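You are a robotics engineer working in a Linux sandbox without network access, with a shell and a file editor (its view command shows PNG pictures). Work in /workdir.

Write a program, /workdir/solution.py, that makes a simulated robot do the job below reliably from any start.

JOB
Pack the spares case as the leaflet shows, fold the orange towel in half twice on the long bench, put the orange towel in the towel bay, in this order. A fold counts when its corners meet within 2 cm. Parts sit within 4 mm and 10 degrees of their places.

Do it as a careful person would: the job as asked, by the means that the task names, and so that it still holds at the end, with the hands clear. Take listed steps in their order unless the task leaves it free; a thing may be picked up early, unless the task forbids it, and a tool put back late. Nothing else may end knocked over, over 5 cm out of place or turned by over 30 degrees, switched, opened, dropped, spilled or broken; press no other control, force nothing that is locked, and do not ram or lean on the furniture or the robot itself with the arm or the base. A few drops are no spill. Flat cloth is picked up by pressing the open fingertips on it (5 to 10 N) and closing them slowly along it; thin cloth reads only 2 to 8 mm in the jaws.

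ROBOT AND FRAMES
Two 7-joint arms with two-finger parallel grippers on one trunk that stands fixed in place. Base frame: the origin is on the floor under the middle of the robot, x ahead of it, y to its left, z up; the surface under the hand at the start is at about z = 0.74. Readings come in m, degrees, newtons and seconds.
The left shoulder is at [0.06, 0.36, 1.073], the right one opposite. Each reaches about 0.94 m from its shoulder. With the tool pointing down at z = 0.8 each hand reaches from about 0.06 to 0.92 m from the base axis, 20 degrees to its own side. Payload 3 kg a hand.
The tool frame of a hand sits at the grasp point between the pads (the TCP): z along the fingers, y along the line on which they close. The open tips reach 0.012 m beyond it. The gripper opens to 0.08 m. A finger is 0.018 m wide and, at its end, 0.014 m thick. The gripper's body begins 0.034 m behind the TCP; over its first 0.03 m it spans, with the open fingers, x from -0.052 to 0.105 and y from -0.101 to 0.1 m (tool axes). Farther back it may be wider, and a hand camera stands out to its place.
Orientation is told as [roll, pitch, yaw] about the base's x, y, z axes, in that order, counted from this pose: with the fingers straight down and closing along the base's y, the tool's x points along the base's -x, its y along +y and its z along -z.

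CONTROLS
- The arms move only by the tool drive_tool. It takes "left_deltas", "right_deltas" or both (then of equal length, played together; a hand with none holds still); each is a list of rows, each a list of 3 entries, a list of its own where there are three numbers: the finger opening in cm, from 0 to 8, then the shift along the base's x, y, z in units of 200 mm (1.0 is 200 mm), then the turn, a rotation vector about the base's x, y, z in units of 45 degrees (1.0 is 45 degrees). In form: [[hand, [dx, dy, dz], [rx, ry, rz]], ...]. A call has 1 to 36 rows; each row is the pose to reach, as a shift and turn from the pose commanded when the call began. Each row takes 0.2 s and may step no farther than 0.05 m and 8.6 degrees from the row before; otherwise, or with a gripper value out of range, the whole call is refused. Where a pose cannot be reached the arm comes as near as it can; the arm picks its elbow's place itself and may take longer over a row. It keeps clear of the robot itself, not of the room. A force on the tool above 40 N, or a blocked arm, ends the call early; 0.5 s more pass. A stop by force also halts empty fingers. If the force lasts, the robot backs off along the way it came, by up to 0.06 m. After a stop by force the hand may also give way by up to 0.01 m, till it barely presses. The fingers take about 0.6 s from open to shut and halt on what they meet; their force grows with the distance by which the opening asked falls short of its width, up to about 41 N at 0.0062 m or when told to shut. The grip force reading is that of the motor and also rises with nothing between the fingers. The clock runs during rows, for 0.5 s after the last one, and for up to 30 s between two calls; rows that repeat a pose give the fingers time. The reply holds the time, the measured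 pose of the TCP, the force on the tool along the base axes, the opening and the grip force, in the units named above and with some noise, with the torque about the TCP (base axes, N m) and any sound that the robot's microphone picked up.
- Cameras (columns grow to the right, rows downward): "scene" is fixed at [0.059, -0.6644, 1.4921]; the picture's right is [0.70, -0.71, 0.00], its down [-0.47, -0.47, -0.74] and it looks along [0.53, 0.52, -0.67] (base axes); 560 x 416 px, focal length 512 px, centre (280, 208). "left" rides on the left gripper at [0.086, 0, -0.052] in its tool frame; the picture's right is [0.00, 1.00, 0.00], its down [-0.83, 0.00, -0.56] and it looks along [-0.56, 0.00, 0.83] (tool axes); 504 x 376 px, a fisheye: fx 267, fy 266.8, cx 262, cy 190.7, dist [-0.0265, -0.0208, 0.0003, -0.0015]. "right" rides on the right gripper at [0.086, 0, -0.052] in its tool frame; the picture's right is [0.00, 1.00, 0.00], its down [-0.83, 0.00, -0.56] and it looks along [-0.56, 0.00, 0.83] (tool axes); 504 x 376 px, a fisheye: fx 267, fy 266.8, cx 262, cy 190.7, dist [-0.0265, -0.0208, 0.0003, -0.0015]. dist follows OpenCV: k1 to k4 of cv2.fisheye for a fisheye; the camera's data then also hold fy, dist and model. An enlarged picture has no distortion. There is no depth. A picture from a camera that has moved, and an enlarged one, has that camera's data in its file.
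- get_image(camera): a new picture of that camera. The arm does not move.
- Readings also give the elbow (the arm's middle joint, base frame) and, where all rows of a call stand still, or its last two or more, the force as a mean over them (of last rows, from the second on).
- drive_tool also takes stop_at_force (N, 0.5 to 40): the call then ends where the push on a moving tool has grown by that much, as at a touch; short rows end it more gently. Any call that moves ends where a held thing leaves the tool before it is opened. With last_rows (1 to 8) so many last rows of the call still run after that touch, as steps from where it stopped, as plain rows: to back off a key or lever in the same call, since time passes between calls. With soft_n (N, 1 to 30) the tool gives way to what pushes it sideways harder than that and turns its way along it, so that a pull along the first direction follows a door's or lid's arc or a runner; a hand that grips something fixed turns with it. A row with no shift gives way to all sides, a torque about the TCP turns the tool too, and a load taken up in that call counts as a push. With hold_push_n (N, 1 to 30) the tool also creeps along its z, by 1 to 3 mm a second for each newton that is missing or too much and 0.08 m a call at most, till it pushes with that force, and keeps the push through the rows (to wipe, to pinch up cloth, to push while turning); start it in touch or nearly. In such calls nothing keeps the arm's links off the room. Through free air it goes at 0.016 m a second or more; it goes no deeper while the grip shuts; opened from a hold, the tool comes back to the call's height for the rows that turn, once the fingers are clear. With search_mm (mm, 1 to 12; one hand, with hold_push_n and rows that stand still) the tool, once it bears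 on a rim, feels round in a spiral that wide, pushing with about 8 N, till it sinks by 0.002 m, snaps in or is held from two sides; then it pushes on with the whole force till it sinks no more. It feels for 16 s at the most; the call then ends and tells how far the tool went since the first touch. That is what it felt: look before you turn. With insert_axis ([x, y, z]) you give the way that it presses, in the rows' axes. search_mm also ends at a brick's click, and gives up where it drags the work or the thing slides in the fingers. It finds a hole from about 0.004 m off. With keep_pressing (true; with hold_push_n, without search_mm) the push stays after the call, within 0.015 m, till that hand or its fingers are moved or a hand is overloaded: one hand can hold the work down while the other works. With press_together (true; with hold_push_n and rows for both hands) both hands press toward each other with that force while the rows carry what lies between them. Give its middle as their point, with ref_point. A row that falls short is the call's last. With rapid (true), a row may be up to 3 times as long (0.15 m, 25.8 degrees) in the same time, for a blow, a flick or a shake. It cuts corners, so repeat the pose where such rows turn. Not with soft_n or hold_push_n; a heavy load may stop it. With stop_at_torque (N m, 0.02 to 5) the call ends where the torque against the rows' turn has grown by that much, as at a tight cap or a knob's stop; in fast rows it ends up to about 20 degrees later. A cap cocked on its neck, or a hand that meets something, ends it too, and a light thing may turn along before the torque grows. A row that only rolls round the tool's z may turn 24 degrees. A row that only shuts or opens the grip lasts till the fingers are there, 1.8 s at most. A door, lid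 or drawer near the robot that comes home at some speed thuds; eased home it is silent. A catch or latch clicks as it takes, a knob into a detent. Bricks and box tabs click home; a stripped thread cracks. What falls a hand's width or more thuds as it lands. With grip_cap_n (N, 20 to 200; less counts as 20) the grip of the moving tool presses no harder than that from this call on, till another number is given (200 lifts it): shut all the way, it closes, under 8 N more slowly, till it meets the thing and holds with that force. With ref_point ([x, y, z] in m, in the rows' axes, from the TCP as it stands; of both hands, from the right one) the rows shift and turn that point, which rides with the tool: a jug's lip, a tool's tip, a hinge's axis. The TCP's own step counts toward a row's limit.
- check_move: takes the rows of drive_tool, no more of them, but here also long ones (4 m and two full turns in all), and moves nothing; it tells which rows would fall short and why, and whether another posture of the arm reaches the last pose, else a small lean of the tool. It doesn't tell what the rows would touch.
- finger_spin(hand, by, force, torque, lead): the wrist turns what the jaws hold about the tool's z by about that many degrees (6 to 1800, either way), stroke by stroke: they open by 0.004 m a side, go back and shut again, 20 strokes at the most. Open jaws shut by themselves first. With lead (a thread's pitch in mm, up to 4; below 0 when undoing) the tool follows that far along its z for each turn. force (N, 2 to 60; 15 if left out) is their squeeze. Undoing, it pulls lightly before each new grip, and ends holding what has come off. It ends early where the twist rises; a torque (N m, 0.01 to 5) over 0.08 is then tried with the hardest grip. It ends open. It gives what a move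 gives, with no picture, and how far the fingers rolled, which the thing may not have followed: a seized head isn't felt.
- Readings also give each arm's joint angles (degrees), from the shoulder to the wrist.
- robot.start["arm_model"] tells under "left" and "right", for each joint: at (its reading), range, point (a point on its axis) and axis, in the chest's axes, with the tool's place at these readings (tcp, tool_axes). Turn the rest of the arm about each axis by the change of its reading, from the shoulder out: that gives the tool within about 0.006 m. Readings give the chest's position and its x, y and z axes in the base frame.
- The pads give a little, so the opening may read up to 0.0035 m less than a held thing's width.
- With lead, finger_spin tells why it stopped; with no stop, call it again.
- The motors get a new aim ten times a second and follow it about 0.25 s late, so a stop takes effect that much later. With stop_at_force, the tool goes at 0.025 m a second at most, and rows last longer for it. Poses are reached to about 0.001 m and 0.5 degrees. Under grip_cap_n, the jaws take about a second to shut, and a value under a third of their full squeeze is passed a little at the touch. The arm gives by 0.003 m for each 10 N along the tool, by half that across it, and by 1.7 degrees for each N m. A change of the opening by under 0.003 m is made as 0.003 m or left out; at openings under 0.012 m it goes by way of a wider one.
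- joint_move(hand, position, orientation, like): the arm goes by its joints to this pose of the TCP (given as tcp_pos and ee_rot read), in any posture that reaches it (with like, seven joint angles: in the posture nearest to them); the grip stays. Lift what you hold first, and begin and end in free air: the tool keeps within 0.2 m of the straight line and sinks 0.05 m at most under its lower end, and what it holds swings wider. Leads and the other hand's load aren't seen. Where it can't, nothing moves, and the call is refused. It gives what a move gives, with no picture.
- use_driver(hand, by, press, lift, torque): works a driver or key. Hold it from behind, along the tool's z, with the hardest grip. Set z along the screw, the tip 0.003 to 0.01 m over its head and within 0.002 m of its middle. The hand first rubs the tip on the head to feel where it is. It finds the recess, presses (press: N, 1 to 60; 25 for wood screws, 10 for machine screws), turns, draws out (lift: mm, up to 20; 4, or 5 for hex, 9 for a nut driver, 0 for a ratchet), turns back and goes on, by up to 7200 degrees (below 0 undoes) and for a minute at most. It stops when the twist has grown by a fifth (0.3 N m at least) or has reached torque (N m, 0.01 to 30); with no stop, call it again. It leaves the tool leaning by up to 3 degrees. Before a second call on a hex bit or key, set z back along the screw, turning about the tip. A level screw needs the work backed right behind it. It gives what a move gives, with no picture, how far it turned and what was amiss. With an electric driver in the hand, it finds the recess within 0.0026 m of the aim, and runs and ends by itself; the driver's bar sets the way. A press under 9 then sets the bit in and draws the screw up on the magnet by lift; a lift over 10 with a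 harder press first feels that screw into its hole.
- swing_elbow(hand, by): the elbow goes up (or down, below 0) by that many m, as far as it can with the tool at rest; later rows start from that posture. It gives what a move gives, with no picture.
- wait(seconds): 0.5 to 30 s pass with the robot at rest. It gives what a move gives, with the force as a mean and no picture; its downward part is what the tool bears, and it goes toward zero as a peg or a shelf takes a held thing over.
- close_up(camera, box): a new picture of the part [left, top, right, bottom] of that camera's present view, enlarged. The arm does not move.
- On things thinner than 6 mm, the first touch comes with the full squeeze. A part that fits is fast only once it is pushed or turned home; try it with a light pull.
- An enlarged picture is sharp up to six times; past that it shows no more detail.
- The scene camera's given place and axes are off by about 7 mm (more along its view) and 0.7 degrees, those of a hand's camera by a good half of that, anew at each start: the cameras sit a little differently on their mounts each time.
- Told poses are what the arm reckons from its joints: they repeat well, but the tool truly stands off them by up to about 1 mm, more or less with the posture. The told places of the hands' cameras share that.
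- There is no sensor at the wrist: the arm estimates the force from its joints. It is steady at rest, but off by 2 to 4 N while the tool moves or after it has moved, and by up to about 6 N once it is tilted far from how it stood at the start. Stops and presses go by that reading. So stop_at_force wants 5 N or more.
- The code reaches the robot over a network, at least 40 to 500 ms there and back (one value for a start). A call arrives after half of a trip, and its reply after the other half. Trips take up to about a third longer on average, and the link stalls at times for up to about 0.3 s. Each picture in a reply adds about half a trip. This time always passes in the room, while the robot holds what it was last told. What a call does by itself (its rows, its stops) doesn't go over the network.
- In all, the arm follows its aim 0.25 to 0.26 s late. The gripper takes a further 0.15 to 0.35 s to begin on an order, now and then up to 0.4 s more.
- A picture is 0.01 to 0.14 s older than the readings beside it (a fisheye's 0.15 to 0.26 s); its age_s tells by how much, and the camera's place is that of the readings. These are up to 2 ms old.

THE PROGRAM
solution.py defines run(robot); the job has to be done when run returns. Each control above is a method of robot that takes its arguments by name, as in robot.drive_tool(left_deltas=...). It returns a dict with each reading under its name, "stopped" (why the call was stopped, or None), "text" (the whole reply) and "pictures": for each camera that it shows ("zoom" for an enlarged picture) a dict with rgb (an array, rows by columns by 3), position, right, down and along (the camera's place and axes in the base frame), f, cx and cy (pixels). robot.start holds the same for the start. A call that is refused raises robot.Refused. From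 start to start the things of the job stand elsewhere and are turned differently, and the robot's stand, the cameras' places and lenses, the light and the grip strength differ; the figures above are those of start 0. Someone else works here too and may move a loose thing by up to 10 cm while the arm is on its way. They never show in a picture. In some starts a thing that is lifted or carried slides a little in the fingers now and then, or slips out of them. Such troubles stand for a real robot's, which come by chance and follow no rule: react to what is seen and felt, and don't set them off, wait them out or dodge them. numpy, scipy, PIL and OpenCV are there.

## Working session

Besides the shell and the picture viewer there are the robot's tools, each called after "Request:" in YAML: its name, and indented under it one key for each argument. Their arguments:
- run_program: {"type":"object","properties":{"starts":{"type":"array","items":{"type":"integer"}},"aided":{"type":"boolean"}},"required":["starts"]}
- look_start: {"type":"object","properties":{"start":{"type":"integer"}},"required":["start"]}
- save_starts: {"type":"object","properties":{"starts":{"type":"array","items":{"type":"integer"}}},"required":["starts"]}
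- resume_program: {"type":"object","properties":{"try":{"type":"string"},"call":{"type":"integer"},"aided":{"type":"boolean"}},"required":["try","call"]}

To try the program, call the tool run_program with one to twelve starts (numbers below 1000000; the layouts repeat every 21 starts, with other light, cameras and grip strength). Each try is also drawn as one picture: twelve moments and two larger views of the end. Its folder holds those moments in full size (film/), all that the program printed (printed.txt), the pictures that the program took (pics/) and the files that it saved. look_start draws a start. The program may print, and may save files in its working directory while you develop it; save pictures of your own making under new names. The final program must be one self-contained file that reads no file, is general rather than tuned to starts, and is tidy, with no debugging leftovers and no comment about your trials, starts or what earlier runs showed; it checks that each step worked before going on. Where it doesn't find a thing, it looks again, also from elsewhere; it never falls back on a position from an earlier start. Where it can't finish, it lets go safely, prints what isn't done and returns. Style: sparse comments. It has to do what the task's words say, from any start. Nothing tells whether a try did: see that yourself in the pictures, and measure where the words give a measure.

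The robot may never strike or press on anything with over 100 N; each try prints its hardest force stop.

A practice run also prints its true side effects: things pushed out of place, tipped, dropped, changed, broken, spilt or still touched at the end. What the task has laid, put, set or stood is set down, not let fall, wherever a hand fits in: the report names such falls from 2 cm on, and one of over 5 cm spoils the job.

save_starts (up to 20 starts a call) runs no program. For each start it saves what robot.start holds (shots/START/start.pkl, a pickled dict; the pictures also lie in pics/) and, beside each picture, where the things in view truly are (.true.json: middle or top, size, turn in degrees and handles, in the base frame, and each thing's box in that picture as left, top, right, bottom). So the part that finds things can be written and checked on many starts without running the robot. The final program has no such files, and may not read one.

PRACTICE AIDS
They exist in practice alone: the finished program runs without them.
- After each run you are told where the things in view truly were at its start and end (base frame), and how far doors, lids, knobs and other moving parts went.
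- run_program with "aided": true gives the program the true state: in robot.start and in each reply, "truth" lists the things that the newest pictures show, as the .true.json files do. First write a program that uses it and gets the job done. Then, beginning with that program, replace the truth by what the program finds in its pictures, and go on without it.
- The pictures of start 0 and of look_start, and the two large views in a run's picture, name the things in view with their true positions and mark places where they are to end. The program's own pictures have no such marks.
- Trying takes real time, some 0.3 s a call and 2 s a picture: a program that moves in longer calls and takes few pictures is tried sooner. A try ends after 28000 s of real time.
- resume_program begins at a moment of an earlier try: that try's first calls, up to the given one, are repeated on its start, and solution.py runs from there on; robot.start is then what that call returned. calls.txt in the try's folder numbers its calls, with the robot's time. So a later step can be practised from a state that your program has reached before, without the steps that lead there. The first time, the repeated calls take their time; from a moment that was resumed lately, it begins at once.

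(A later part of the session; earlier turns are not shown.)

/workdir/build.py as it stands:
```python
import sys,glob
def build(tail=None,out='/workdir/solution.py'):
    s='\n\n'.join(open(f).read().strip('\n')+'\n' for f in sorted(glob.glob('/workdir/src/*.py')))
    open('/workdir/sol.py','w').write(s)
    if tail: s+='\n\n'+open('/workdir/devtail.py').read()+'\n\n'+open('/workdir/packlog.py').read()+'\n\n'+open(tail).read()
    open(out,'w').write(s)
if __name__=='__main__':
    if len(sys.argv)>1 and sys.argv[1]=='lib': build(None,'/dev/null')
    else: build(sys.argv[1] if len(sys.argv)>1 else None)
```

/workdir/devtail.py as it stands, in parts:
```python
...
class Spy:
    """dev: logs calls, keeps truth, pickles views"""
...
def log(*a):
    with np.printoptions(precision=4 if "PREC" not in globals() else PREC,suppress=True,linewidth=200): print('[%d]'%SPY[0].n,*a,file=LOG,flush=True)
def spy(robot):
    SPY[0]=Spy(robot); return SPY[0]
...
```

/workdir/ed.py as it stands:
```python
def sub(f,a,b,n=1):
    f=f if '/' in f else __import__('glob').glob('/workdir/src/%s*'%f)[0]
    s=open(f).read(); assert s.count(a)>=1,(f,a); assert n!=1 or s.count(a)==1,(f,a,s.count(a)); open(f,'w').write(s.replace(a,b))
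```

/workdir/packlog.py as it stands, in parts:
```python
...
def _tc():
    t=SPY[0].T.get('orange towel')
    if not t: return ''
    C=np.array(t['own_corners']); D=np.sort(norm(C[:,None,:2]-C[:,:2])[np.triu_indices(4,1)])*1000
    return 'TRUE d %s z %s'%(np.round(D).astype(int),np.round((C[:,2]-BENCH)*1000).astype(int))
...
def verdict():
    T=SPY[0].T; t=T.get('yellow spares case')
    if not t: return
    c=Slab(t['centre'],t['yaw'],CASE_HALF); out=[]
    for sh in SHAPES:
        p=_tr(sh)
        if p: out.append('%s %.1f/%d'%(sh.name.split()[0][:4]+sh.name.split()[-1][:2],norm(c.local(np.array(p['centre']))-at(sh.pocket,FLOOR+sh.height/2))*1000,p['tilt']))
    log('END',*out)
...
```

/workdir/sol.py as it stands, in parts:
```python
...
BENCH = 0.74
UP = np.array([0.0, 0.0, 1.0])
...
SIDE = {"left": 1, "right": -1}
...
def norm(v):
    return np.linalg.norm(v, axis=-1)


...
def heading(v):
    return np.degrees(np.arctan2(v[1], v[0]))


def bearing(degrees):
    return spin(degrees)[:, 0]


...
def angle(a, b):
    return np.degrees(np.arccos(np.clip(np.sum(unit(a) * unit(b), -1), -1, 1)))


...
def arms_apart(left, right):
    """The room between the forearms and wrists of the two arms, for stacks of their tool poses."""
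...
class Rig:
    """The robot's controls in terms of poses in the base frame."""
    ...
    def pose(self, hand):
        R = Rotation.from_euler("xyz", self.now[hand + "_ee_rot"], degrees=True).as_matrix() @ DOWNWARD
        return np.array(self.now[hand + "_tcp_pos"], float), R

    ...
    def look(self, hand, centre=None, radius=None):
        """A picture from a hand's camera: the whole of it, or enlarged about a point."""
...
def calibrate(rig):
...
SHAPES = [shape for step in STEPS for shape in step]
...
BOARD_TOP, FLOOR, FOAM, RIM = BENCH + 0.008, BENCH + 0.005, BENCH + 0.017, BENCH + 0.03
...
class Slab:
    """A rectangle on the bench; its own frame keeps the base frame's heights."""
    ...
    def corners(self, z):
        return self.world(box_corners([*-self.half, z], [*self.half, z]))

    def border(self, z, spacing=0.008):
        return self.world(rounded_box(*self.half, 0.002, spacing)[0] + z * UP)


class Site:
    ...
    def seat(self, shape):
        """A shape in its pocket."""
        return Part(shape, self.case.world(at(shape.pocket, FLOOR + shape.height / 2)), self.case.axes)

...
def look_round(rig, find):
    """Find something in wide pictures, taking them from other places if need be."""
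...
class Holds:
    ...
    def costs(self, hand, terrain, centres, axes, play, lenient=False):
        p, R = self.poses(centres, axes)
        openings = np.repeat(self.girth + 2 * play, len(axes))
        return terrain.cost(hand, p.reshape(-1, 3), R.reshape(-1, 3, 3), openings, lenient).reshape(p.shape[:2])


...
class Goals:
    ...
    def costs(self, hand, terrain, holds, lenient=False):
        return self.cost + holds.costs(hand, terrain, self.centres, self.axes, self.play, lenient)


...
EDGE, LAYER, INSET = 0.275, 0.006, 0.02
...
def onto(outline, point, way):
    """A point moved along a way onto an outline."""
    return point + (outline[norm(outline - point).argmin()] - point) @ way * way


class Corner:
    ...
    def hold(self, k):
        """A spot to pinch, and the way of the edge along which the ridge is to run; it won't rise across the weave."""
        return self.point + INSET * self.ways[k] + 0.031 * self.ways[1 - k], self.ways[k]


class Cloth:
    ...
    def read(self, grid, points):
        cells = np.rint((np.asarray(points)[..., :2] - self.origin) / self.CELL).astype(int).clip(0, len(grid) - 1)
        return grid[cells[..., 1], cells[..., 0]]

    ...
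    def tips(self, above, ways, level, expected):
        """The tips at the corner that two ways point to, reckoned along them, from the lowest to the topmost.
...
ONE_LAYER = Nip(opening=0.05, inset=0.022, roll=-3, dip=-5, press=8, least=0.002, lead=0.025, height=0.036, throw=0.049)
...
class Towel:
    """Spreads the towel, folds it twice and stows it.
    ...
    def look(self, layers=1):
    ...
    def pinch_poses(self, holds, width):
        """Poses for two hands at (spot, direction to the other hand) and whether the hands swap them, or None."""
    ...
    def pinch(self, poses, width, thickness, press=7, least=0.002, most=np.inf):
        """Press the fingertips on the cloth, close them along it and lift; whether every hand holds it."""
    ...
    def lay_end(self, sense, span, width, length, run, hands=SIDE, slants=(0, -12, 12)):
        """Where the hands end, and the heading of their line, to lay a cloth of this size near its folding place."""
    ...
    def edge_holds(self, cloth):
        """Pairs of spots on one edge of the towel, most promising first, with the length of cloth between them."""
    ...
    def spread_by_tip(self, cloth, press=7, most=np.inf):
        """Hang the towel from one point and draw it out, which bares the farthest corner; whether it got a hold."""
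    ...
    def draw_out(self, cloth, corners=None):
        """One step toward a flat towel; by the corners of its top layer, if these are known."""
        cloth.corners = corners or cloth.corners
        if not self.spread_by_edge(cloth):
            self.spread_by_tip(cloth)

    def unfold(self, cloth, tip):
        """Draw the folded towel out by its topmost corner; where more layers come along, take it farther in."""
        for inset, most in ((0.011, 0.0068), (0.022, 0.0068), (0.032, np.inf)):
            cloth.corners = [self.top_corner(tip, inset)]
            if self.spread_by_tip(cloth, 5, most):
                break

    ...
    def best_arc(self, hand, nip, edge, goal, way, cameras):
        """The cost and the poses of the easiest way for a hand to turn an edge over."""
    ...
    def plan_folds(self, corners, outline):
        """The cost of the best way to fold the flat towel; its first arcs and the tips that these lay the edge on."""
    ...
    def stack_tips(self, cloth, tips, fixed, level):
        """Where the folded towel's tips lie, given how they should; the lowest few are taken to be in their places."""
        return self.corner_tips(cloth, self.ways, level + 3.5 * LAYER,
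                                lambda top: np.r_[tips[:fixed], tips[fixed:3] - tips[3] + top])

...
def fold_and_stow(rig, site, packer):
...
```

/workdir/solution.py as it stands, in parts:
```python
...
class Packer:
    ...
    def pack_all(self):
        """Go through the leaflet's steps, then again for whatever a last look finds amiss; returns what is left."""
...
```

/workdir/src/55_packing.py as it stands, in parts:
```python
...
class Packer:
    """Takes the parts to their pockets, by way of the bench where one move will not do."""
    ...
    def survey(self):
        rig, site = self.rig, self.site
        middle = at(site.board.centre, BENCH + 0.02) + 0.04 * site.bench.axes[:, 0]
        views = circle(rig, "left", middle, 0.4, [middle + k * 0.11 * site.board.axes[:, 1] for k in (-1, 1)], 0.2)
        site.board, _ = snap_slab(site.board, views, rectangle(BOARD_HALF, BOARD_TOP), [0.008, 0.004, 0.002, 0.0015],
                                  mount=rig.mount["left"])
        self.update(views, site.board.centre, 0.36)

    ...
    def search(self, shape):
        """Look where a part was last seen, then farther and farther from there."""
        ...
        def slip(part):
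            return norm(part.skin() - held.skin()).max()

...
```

```bash
cd /workdir && cp -r src src_bak17 && python3 - <<'E'
import sys; sys.path.insert(0,'/workdir')
from ed import sub
sub('55','if slip(part) > 0.006:','if slip(part) > 0.005:')
sub('60','''    def hold(self, k):''','''    def hold(self, k, depth):''')
sub('60','''INSET * self.ways[k] + 0.031 * self.ways[1 - k]''','''INSET * self.ways[k] + depth * self.ways[1 - k]''')
sub('70','''class Nip(NamedTuple):''','''class Pinch(NamedTuple):
    """How far from its edge the cloth is pinched up, from what opening and with what push."""
    depth: float
    width: float
    press: float


LIGHT, FIRM = Pinch(depth=0.031, width=0.04, press=7), Pinch(depth=0.04, width=0.052, press=10)


class Nip(NamedTuple):''')
sub('70','''        self.missed, self.barred = [], []
''','''        self.missed, self.barred, self.grasp = [], [], LIGHT
''')
sub('70','''norm(chord) < 0.12:
            return None
        for pitches in [(0, -8, 8, 16), (-8, -15), (-18,)][int(norm(chord) < 0.15):]:''','''norm(chord) < 0.088:
            return None
        for pitches in [(0, -8, 8, 16), (-8, -15), (-20,)][np.digitize(norm(chord), (0.15, 0.115)):]:''')
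sub('70','''        if amiss:
            self.missed +=''','''        self.grasp = FIRM if min(map(rig.opening, poses)) < 0.002 else LIGHT
        if amiss:
            self.missed +=''')
sub('70','''def pinch(self, poses, width, thickness, press=7, least=0.002, most=np.inf):''','''def pinch(self, poses, width, thickness, press, least=0.002, most=np.inf):''')
sub('70','''(0, -10, -20)[int(0 < span < 0.15):]:''','''(0, -10, -20)[np.digitize(span or 1, (0.15, 0.115)):]:''')
sub('70','''        plans = []
        for a, b in itertools.permutations''','''        plans, depth = [], self.grasp.depth
        for a, b in itertools.permutations''')
sub('70','''[a.hold(0), b.hold(1)]''','''[a.hold(0, depth), b.hold(1, depth)]''')
sub('70','''            if length > 0.135:
                end = corner.point + (length - 0.02) * corner.ways[k]''','''            if length > 0.112:
                end = corner.point + max(length - 0.02, 0.112) * corner.ways[k]''')
sub('70','''spot = end + 0.03 * np.cross(UP, along) * (1 - 2 * k)
                holds = [corner.hold(k), (spot''','''spot = end + depth * np.cross(UP, along) * (1 - 2 * k)
                holds = [corner.hold(k, depth), (spot''')
sub('70','''        for holds, span in self.edge_holds(cloth):
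            plan = self.pinch_poses(holds, 0.04)''','''        _, width, press = self.grasp
        for holds, span in self.edge_holds(cloth):
            plan = self.pinch_poses(holds, width)''')
sub('70','''self.pinch(poses, 0.04, max(cloth.read(cloth.height, spots).max(), 0) + 0.002):''','''self.pinch(poses, width, max(cloth.read(cloth.height, spots).max(), 0) + 0.002, press):''')
sub('70','''    def spread_by_tip(self, cloth, press=7, most=np.inf):''','''    def spread_by_tip(self, cloth, lighter=0, most=np.inf):''')
sub('70','''        holds = [(corner.score, *corner.hold(k)) for''','''        depth, width, press = self.grasp
        holds = [(corner.score, *corner.hold(k, depth)) for''')
sub('70','''point + 0.036 * inward''','''point + (depth + 0.005) * inward''')
sub('70','''np.array([0, 180]), 0.042)''','''np.array([0, 180]), width)''')
sub('70','''        held = self.pinch({hand: pose}, 0.042, max(cloth.read(cloth.height, pose[0]), 0) + 0.012, press, most=most)''','''        thickness = max(cloth.read(cloth.height, pose[0]), 0) + 0.012
        held = self.pinch({hand: pose}, width + 0.002, thickness, press - lighter, most=most)''')
sub('70','''self.spread_by_tip(cloth, 5, most)''','''self.spread_by_tip(cloth, 2, most)''')
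sub('70','''            self.draw_out(cloth)
        raise''','''            # Where it lies flat in a bad place, it is next laid by another hem.
            for corner in cloth.corners * (corners is not None):
                corner.score *= 0.5 if (corner.point - cloth.centre) @ self.hem > 0 else 1
            self.draw_out(cloth)
        raise''')
sub('70','''        rank = np.maximum(cost, 0.6) + [0.004 * -pitch + 0.02 * (30 - roll) for _, pitch, roll in options]''','''        upright = 0.05 if nip is ONE_LAYER else 0.02
        rank = np.maximum(cost, 0.6) + [0.004 * -pitch + upright * (30 - roll) for _, pitch, roll in options]''')
sub('70','''        for (hand, side), tip, goal in zip(SIDE.items(), tips, goals):
            inset = -0.03 * side * left
            cost, arcs[hand] = self.best_arc(hand, ONE_LAYER, onto(outline, tip + inset, way),
                                             goal + inset + self.SKEW * open_end, way, [side * left])
            costs.append(cost)
        return max(*costs, 1.09 - arms_apart(*arcs.values()).min() / 0.15), arcs
''','''        # The hem that the towel was laid by is wavy and falls farther; and an edge laid askew turns as it falls.
        wavy = angle(-way, self.hem) < 45
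        for (hand, side), tip, goal in zip(SIDE.items(), tips, goals):
            inset = -0.03 * side * left
            beyond = 0.002 + 0.005 * side * left @ open_end - wavy * (0.008 + 0.004 * way[0])
            cost, arcs[hand] = self.best_arc(hand, ONE_LAYER, onto(outline, tip + inset, way),
                                             goal + inset + self.SKEW * open_end + beyond * way, way, [side * left])
            costs.append(cost)
        return max(*costs, 0.8, 1.09 - arms_apart(*arcs.values()).min() / 0.15) + 0.04 * wavy, arcs
''')
sub('70','''                # The hem that the towel was laid by may be wavy, and then it falls too far.
                wavy = 0.04 * (angle(tips[0] - goals[0], self.hem) < 45)
''','')
sub('70','''cost = max(first, second, 0.8) + 0.05 * min(first, second) + wavy
                    plans.append((cost, (arcs, np.array([stay, move]))))''','''plans.append((max(first, second) + 0.05 * min(first, second), (arcs, np.array([stay, move]))))''')
E
python3 build.py lib; python3 tmp/names.py sol.py; cat tmp/e1.py | head -30; cat > tmp/h1.py <<'E'
import sys,time; sys.path.insert(0,'/workdir')
from dv import *
from sol import *
S=pickle.load(open('tmp/sites.pkl','rb'))
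for s in list(S)[int(sys.argv[1])::2]:
    site=S[s][1]; site.parts={sh:site.seat(sh) for sh in SHAPES}; t=Towel(None,site); out=''
    for sense in (1,-1):
        end,line=t.lay_end(sense,.235,EDGE,.245,.05); way=bearing(line-90*sense); t.hem=way; mid=end-.107*way
        sq=Slab(mid,line,[EDGE/2]*2); cost,(arcs,lo)=t.plan_folds(sq.corners(BENCH)[[0,2,6,4]],sq.border(BENCH))
        p,R=arcs['left']; rolls=[angle(R[0][:,1],R[-1][:,1]) for p,R in arcs.values()]
        out+=' | s%+d %s %.0f cost %.2f way %4.0f roll %s'%(sense,mid[:2].round(3),line,cost,heading(lo.mean(0)-mid),np.round(rolls))
    print(s,t.home[:2].round(3),round(t.line),out,flush=True)
E
(python3 tmp/h1.py 0 > tmp/h0.txt & python3 tmp/h1.py 1 > tmp/h1.txt; wait); sort -n tmp/h0.txt tmp/h1.txt
```

```text
undefined set()
unused [] set() set()
long []
import sys,pickle,glob; sys.path.insert(0,'/workdir')
from dv import *
from sol import *
np.set_printoptions(suppress=True,precision=3,linewidth=200)
def towel_for(T,line=90):
    t=Towel.__new__(Towel); t.site=tsite(T); t.obstacles=t.site.obstacles(); t.missed=[]; t.barred=[]; t.line=line; t.hem=-t.site.bench.axes[:,1]
    return t
if __name__=='__main__':
  d=pickle.load(open('tmp/cl/105_start24.pkl','rb')); print(d[0]['T']['orange towel']); print(d[0]['T'].get('spares board'))
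  for f in sys.argv[1:]:
    D=pickle.load(open('tmp/cl/%s.pkl'%f,'rb')); TT={}
    for d in D: TT.update(d['T'])
    if not all(k in TT for k in ('long bench','spares board','yellow spares case')): print(f,'no site',list(TT)); continue
    t=towel_for(TT); print('==',f)
    for d in D:
        c=d['c']; C=np.array(d['T']['orange towel']['own_corners'])
        cs=[]
        for k in c.corners:
            e=norm((C-k.point)[:,:2]); 
            if k.score>.05 or e.min()<.012: cs.append('%s:%.2f'%(e.argmin() if e.min()<.014 else 'x',k.score))
        out=[]
        for holds,span in t.edge_holds(c)[:4]:
            swap = 1 if holds[0][0][1] > holds[1][0][1] else -1
            chord = swap * (holds[0][0] - holds[1][0])
            found=[t.pinch_pose(hand, spot, [heading(way)], .04) for hand,(spot,way) in zip(SIDE,holds[::swap])]
            poses,costs=zip(*found)
            ids=''.join(str(e.argmin()) if e.min()<.05 else 'x' for e in [norm((C-s)[:,:2]) for s,_ in holds])
            out.append('%s h%.0f L%.0f c%.2f a%.0f%s'%(ids,heading(chord),norm(chord)*1000,max(costs),arms_apart(*poses)*1000,'*' if t.pinch_poses(holds,.04) else ''))
        print(d['n'],'A%.2f'%(c.mask.sum()*c.CELL**2/EDGE**2),' '.join(cs),'|',' ; '.join(out))
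0 [ 0.576 -0.052] 90  | s+1 [ 0.568 -0.055] 90 cost 0.92 way   -0 roll [33. 33.] | s-1 [ 0.587 -0.055] 90 cost 0.89 way   -0 roll [33. 33.]
1 [ 0.552 -0.112] 90  | s+1 [ 0.553 -0.101] 90 cost 0.84 way    0 roll [33. 33.] | s-1 [ 0.572 -0.114] 90 cost 0.83 way -180 roll [33. 33.]
3 [0.552 0.044] 90  | s+1 [0.538 0.05 ] 90 cost 0.84 way   -0 roll [33. 33.] | s-1 [0.572 0.05 ] 90 cost 0.95 way   -0 roll [33. 33.]
4 [0.564 0.08 ] 90  | s+1 [0.553 0.079] 90 cost 1.04 way    0 roll [33. 33.] | s-1 [0.572 0.081] 90 cost 1.04 way    0 roll [33. 33.]
5 [ 0.54 -0.16] 90  | s+1 [ 0.568 -0.145] 90 cost 0.87 way  180 roll [33. 33.] | s-1 [ 0.557 -0.16 ] 90 cost 0.83 way  180 roll [33. 33.]
6 [ 0.54  -0.136] 90  | s+1 [ 0.568 -0.13 ] 90 cost 0.87 way -180 roll [33. 33.] | s-1 [ 0.557 -0.13 ] 90 cost 0.83 way -180 roll [33. 33.]
7 [ 0.54 -0.04] 90  | s+1 [ 0.523 -0.04 ] 90 cost 0.84 way   -0 roll [33. 33.] | s-1 [ 0.557 -0.04 ] 90 cost 0.88 way   -0 roll [33. 33.]
8 [ 0.54  -0.124] 90  | s+1 [ 0.553 -0.1  ] 90 cost 0.84 way    0 roll [33. 33.] | s-1 [ 0.557 -0.13 ] 90 cost 0.83 way -180 roll [33. 33.]
9 [ 0.54  -0.004] 90  | s+1 [ 0.523 -0.01 ] 90 cost 0.87 way -180 roll [33. 33.] | s-1 [ 0.557 -0.01 ] 90 cost 0.83 way -180 roll [33. 33.]
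10 [ 0.54  -0.124] 90  | s+1 [ 0.553 -0.1  ] 90 cost 0.84 way    0 roll [33. 33.] | s-1 [ 0.557 -0.13 ] 90 cost 0.89 way -180 roll [33. 33.]
11 [ 0.54  -0.064] 90  | s+1 [ 0.538 -0.07 ] 90 cost 0.88 way -180 roll [33. 33.] | s-1 [ 0.557 -0.07 ] 90 cost 0.90 way -180 roll [33. 33.]
12 [ 0.54 -0.1 ] 90  | s+1 [ 0.553 -0.1  ] 90 cost 0.83 way   -0 roll [33. 33.] | s-1 [ 0.557 -0.1  ] 90 cost 0.87 way   -0 roll [33. 33.]
13 [ 0.54  -0.028] 90  | s+1 [ 0.523 -0.025] 90 cost 0.87 way  180 roll [33. 33.] | s-1 [ 0.557 -0.025] 90 cost 0.84 way  180 roll [33. 33.]
14 [ 0.54 -0.16] 90  | s+1 [ 0.568 -0.145] 90 cost 1.19 way -180 roll [33. 33.] | s-1 [ 0.557 -0.16 ] 90 cost 0.97 way    0 roll [33. 33.]
15 [ 0.6   -0.004] 124  | s+1 [ 0.602 -0.01 ] 124 cost 1.06 way -146 roll [33. 33.] | s-1 [ 0.598 -0.01 ] 124 cost 1.01 way -146 roll [33. 33.]
16 [ 0.54 -0.16] 90  | s+1 [ 0.568 -0.145] 90 cost 0.87 way -180 roll [33. 33.] | s-1 [ 0.557 -0.16 ] 90 cost 0.83 way -180 roll [33. 33.]
17 [ 0.54  -0.124] 90  | s+1 [ 0.553 -0.1  ] 90 cost 0.84 way    0 roll [33. 33.] | s-1 [ 0.557 -0.13 ] 90 cost 0.83 way -180 roll [33. 33.]
18 [ 0.54  -0.064] 90  | s+1 [ 0.538 -0.07 ] 90 cost 0.84 way    0 roll [33. 33.] | s-1 [ 0.557 -0.07 ] 90 cost 0.88 way    0 roll [33. 33.]
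19 [ 0.54  -0.076] 90  | s+1 [ 0.538 -0.07 ] 90 cost 0.95 way -180 roll [33. 33.] | s-1 [ 0.557 -0.07 ] 90 cost 0.96 way -180 roll [33. 33.]
20 [ 0.54  -0.172] 90  | s+1 [ 0.555 -0.183] 102 cost 1.04 way   12 roll [33. 25.] | s-1 [ 0.557 -0.174] 90 cost 1.02 way    0 roll [33. 33.]
```

```bash
cd /workdir && cat > exp_t32.py <<'E'
import os
PACK=int(re.search(r'start(\d+)',os.getcwd()+' start0').group(1))>=82
LIMIT=640
_get=Spy.__getattr__
def _limited(s,name):
    if s.__dict__.get('time',0)>LIMIT: raise SystemExit('dev limit')
    return _get(s,name)
Spy.__getattr__=_limited
_pa=Towel.put_away
def _pa2(s,cloth,tips,tol):
    r=_pa(s,cloth,tips,tol)
    if r:
        log('SUCCESS t=%.0f'%SPY[0].time); c=s.look(4); t=s.stack_tips(c,tips,0,FLOOR-BENCH); s.unfold(c,t[3])
    return False
Towel.put_away=_pa2
_run=run
def run(robot):
    robot=spy(robot); log(os.getcwd(),PACK)
    try:
        if PACK: return _run(robot)
        rig=Rig(robot); calibrate(rig); site=look_round(rig,find_site); packer=Packer(rig,site); packer.survey()
        log('stowed',fold_and_stow(rig,site,packer))
    finally: verdict(); log('END towel',_tc(),'t',robot.time,'real',time.time()-T0)
E
grep -l "getcwd" exp_*.py | head; grep -n "getcwd" exp_*.py | head -5; cat build.py
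```

```text
exp_t32.py
exp_t32.py:2:PACK=int(re.search(r'start(\d+)',os.getcwd()+' start0').group(1))>=82
exp_t32.py:18:    robot=spy(robot); log(os.getcwd(),PACK)
import sys,glob
def build(tail=None,out='/workdir/solution.py'):
    s='\n\n'.join(open(f).read().strip('\n')+'\n' for f in sorted(glob.glob('/workdir/src/*.py')))
    open('/workdir/sol.py','w').write(s)
    if tail: s+='\n\n'+open('/workdir/devtail.py').read()+'\n\n'+open('/workdir/packlog.py').read()+'\n\n'+open(tail).read()
    open(out,'w').write(s)
if __name__=='__main__':
    if len(sys.argv)>1 and sys.argv[1]=='lib': build(None,'/dev/null')
    else: build(sys.argv[1] if len(sys.argv)>1 else None)
```

```bash
cd /workdir && python3 - <<'E'
import pickle,sys; sys.path.insert(0,'/workdir')
import sol
S=pickle.load(open('tmp/sites.pkl','rb'))
for s in sorted(S): print(s,S[s][1].case.centre[:2].round(3),S[s][1].board.centre[:2].round(3))
E
```

```text
0 [ 0.506 -0.402] [0.511 0.195]
1 [ 0.589 -0.45 ] [0.556 0.14 ]
3 [ 0.529 -0.297] [0.519 0.286]
4 [ 0.485 -0.257] [0.495 0.304]
5 [ 0.55 -0.5 ] [0.54  0.149]
6 [ 0.709 -0.457] [0.546 0.169]
7 [ 0.57 -0.42] [0.556 0.223]
8 [ 0.635 -0.509] [0.566 0.144]
9 [ 0.559 -0.39 ] [0.498 0.299]
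10 [ 0.541 -0.498] [0.505 0.14 ]
11 [ 0.586 -0.465] [0.554 0.191]
12 [ 0.501 -0.448] [0.466 0.144]
13 [ 0.511 -0.397] [0.506 0.232]
14 [ 0.501 -0.54 ] [0.456 0.089]
15 [ 0.857 -0.28 ] [0.434 0.208]
16 [ 0.511 -0.508] [0.452 0.142]
17 [ 0.526 -0.479] [0.505 0.14 ]
18 [ 0.439 -0.456] [0.46  0.192]
19 [ 0.568 -0.382] [0.558 0.179]
20 [ 0.492 -0.474] [0.465 0.085]
```

```bash
cd /workdir && python3 - <<'E'
s=open('exp_t32.py').read()
s=s.replace('''PACK=int(re.search(r'start(\\d+)',os.getcwd()+' start0').group(1))>=82\n''','')
s=s.replace('''robot=spy(robot); log(os.getcwd(),PACK)''','''robot=spy(robot); log(os.getcwd())''')
s=s.replace('''        if PACK: return _run(robot)
''','')
s=s.replace('''packer.survey()
''','''packer.survey()
        if min(norm(site.case.centre[:2]-c) for c in ([.568,-.382],[.857,-.28],[.501,-.448]))<.008: log('LEFT',[x.name for x in packer.pack_all()])
''')
open('exp_t32.py','w').write(s)
E
python3 build.py exp_t32.py && python3 -c "import ast;ast.parse(open('/workdir/solution.py').read())" && tail -12 solution.py
```

```text
    if r:
        log('SUCCESS t=%.0f'%SPY[0].time); c=s.look(4); t=s.stack_tips(c,tips,0,FLOOR-BENCH); s.unfold(c,t[3])
    return False
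Towel.put_away=_pa2
_run=run
def run(robot):
    robot=spy(robot); log(os.getcwd())
    try:
        rig=Rig(robot); calibrate(rig); site=look_round(rig,find_site); packer=Packer(rig,site); packer.survey()
        if min(norm(site.case.centre[:2]-c) for c in ([.568,-.382],[.857,-.28],[.501,-.448]))<.008: log('LEFT',[x.name for x in packer.pack_all()])
        log('stowed',fold_and_stow(rig,site,packer))
    finally: verdict(); log('END towel',_tc(),'t',robot.time,'real',time.time()-T0)
```

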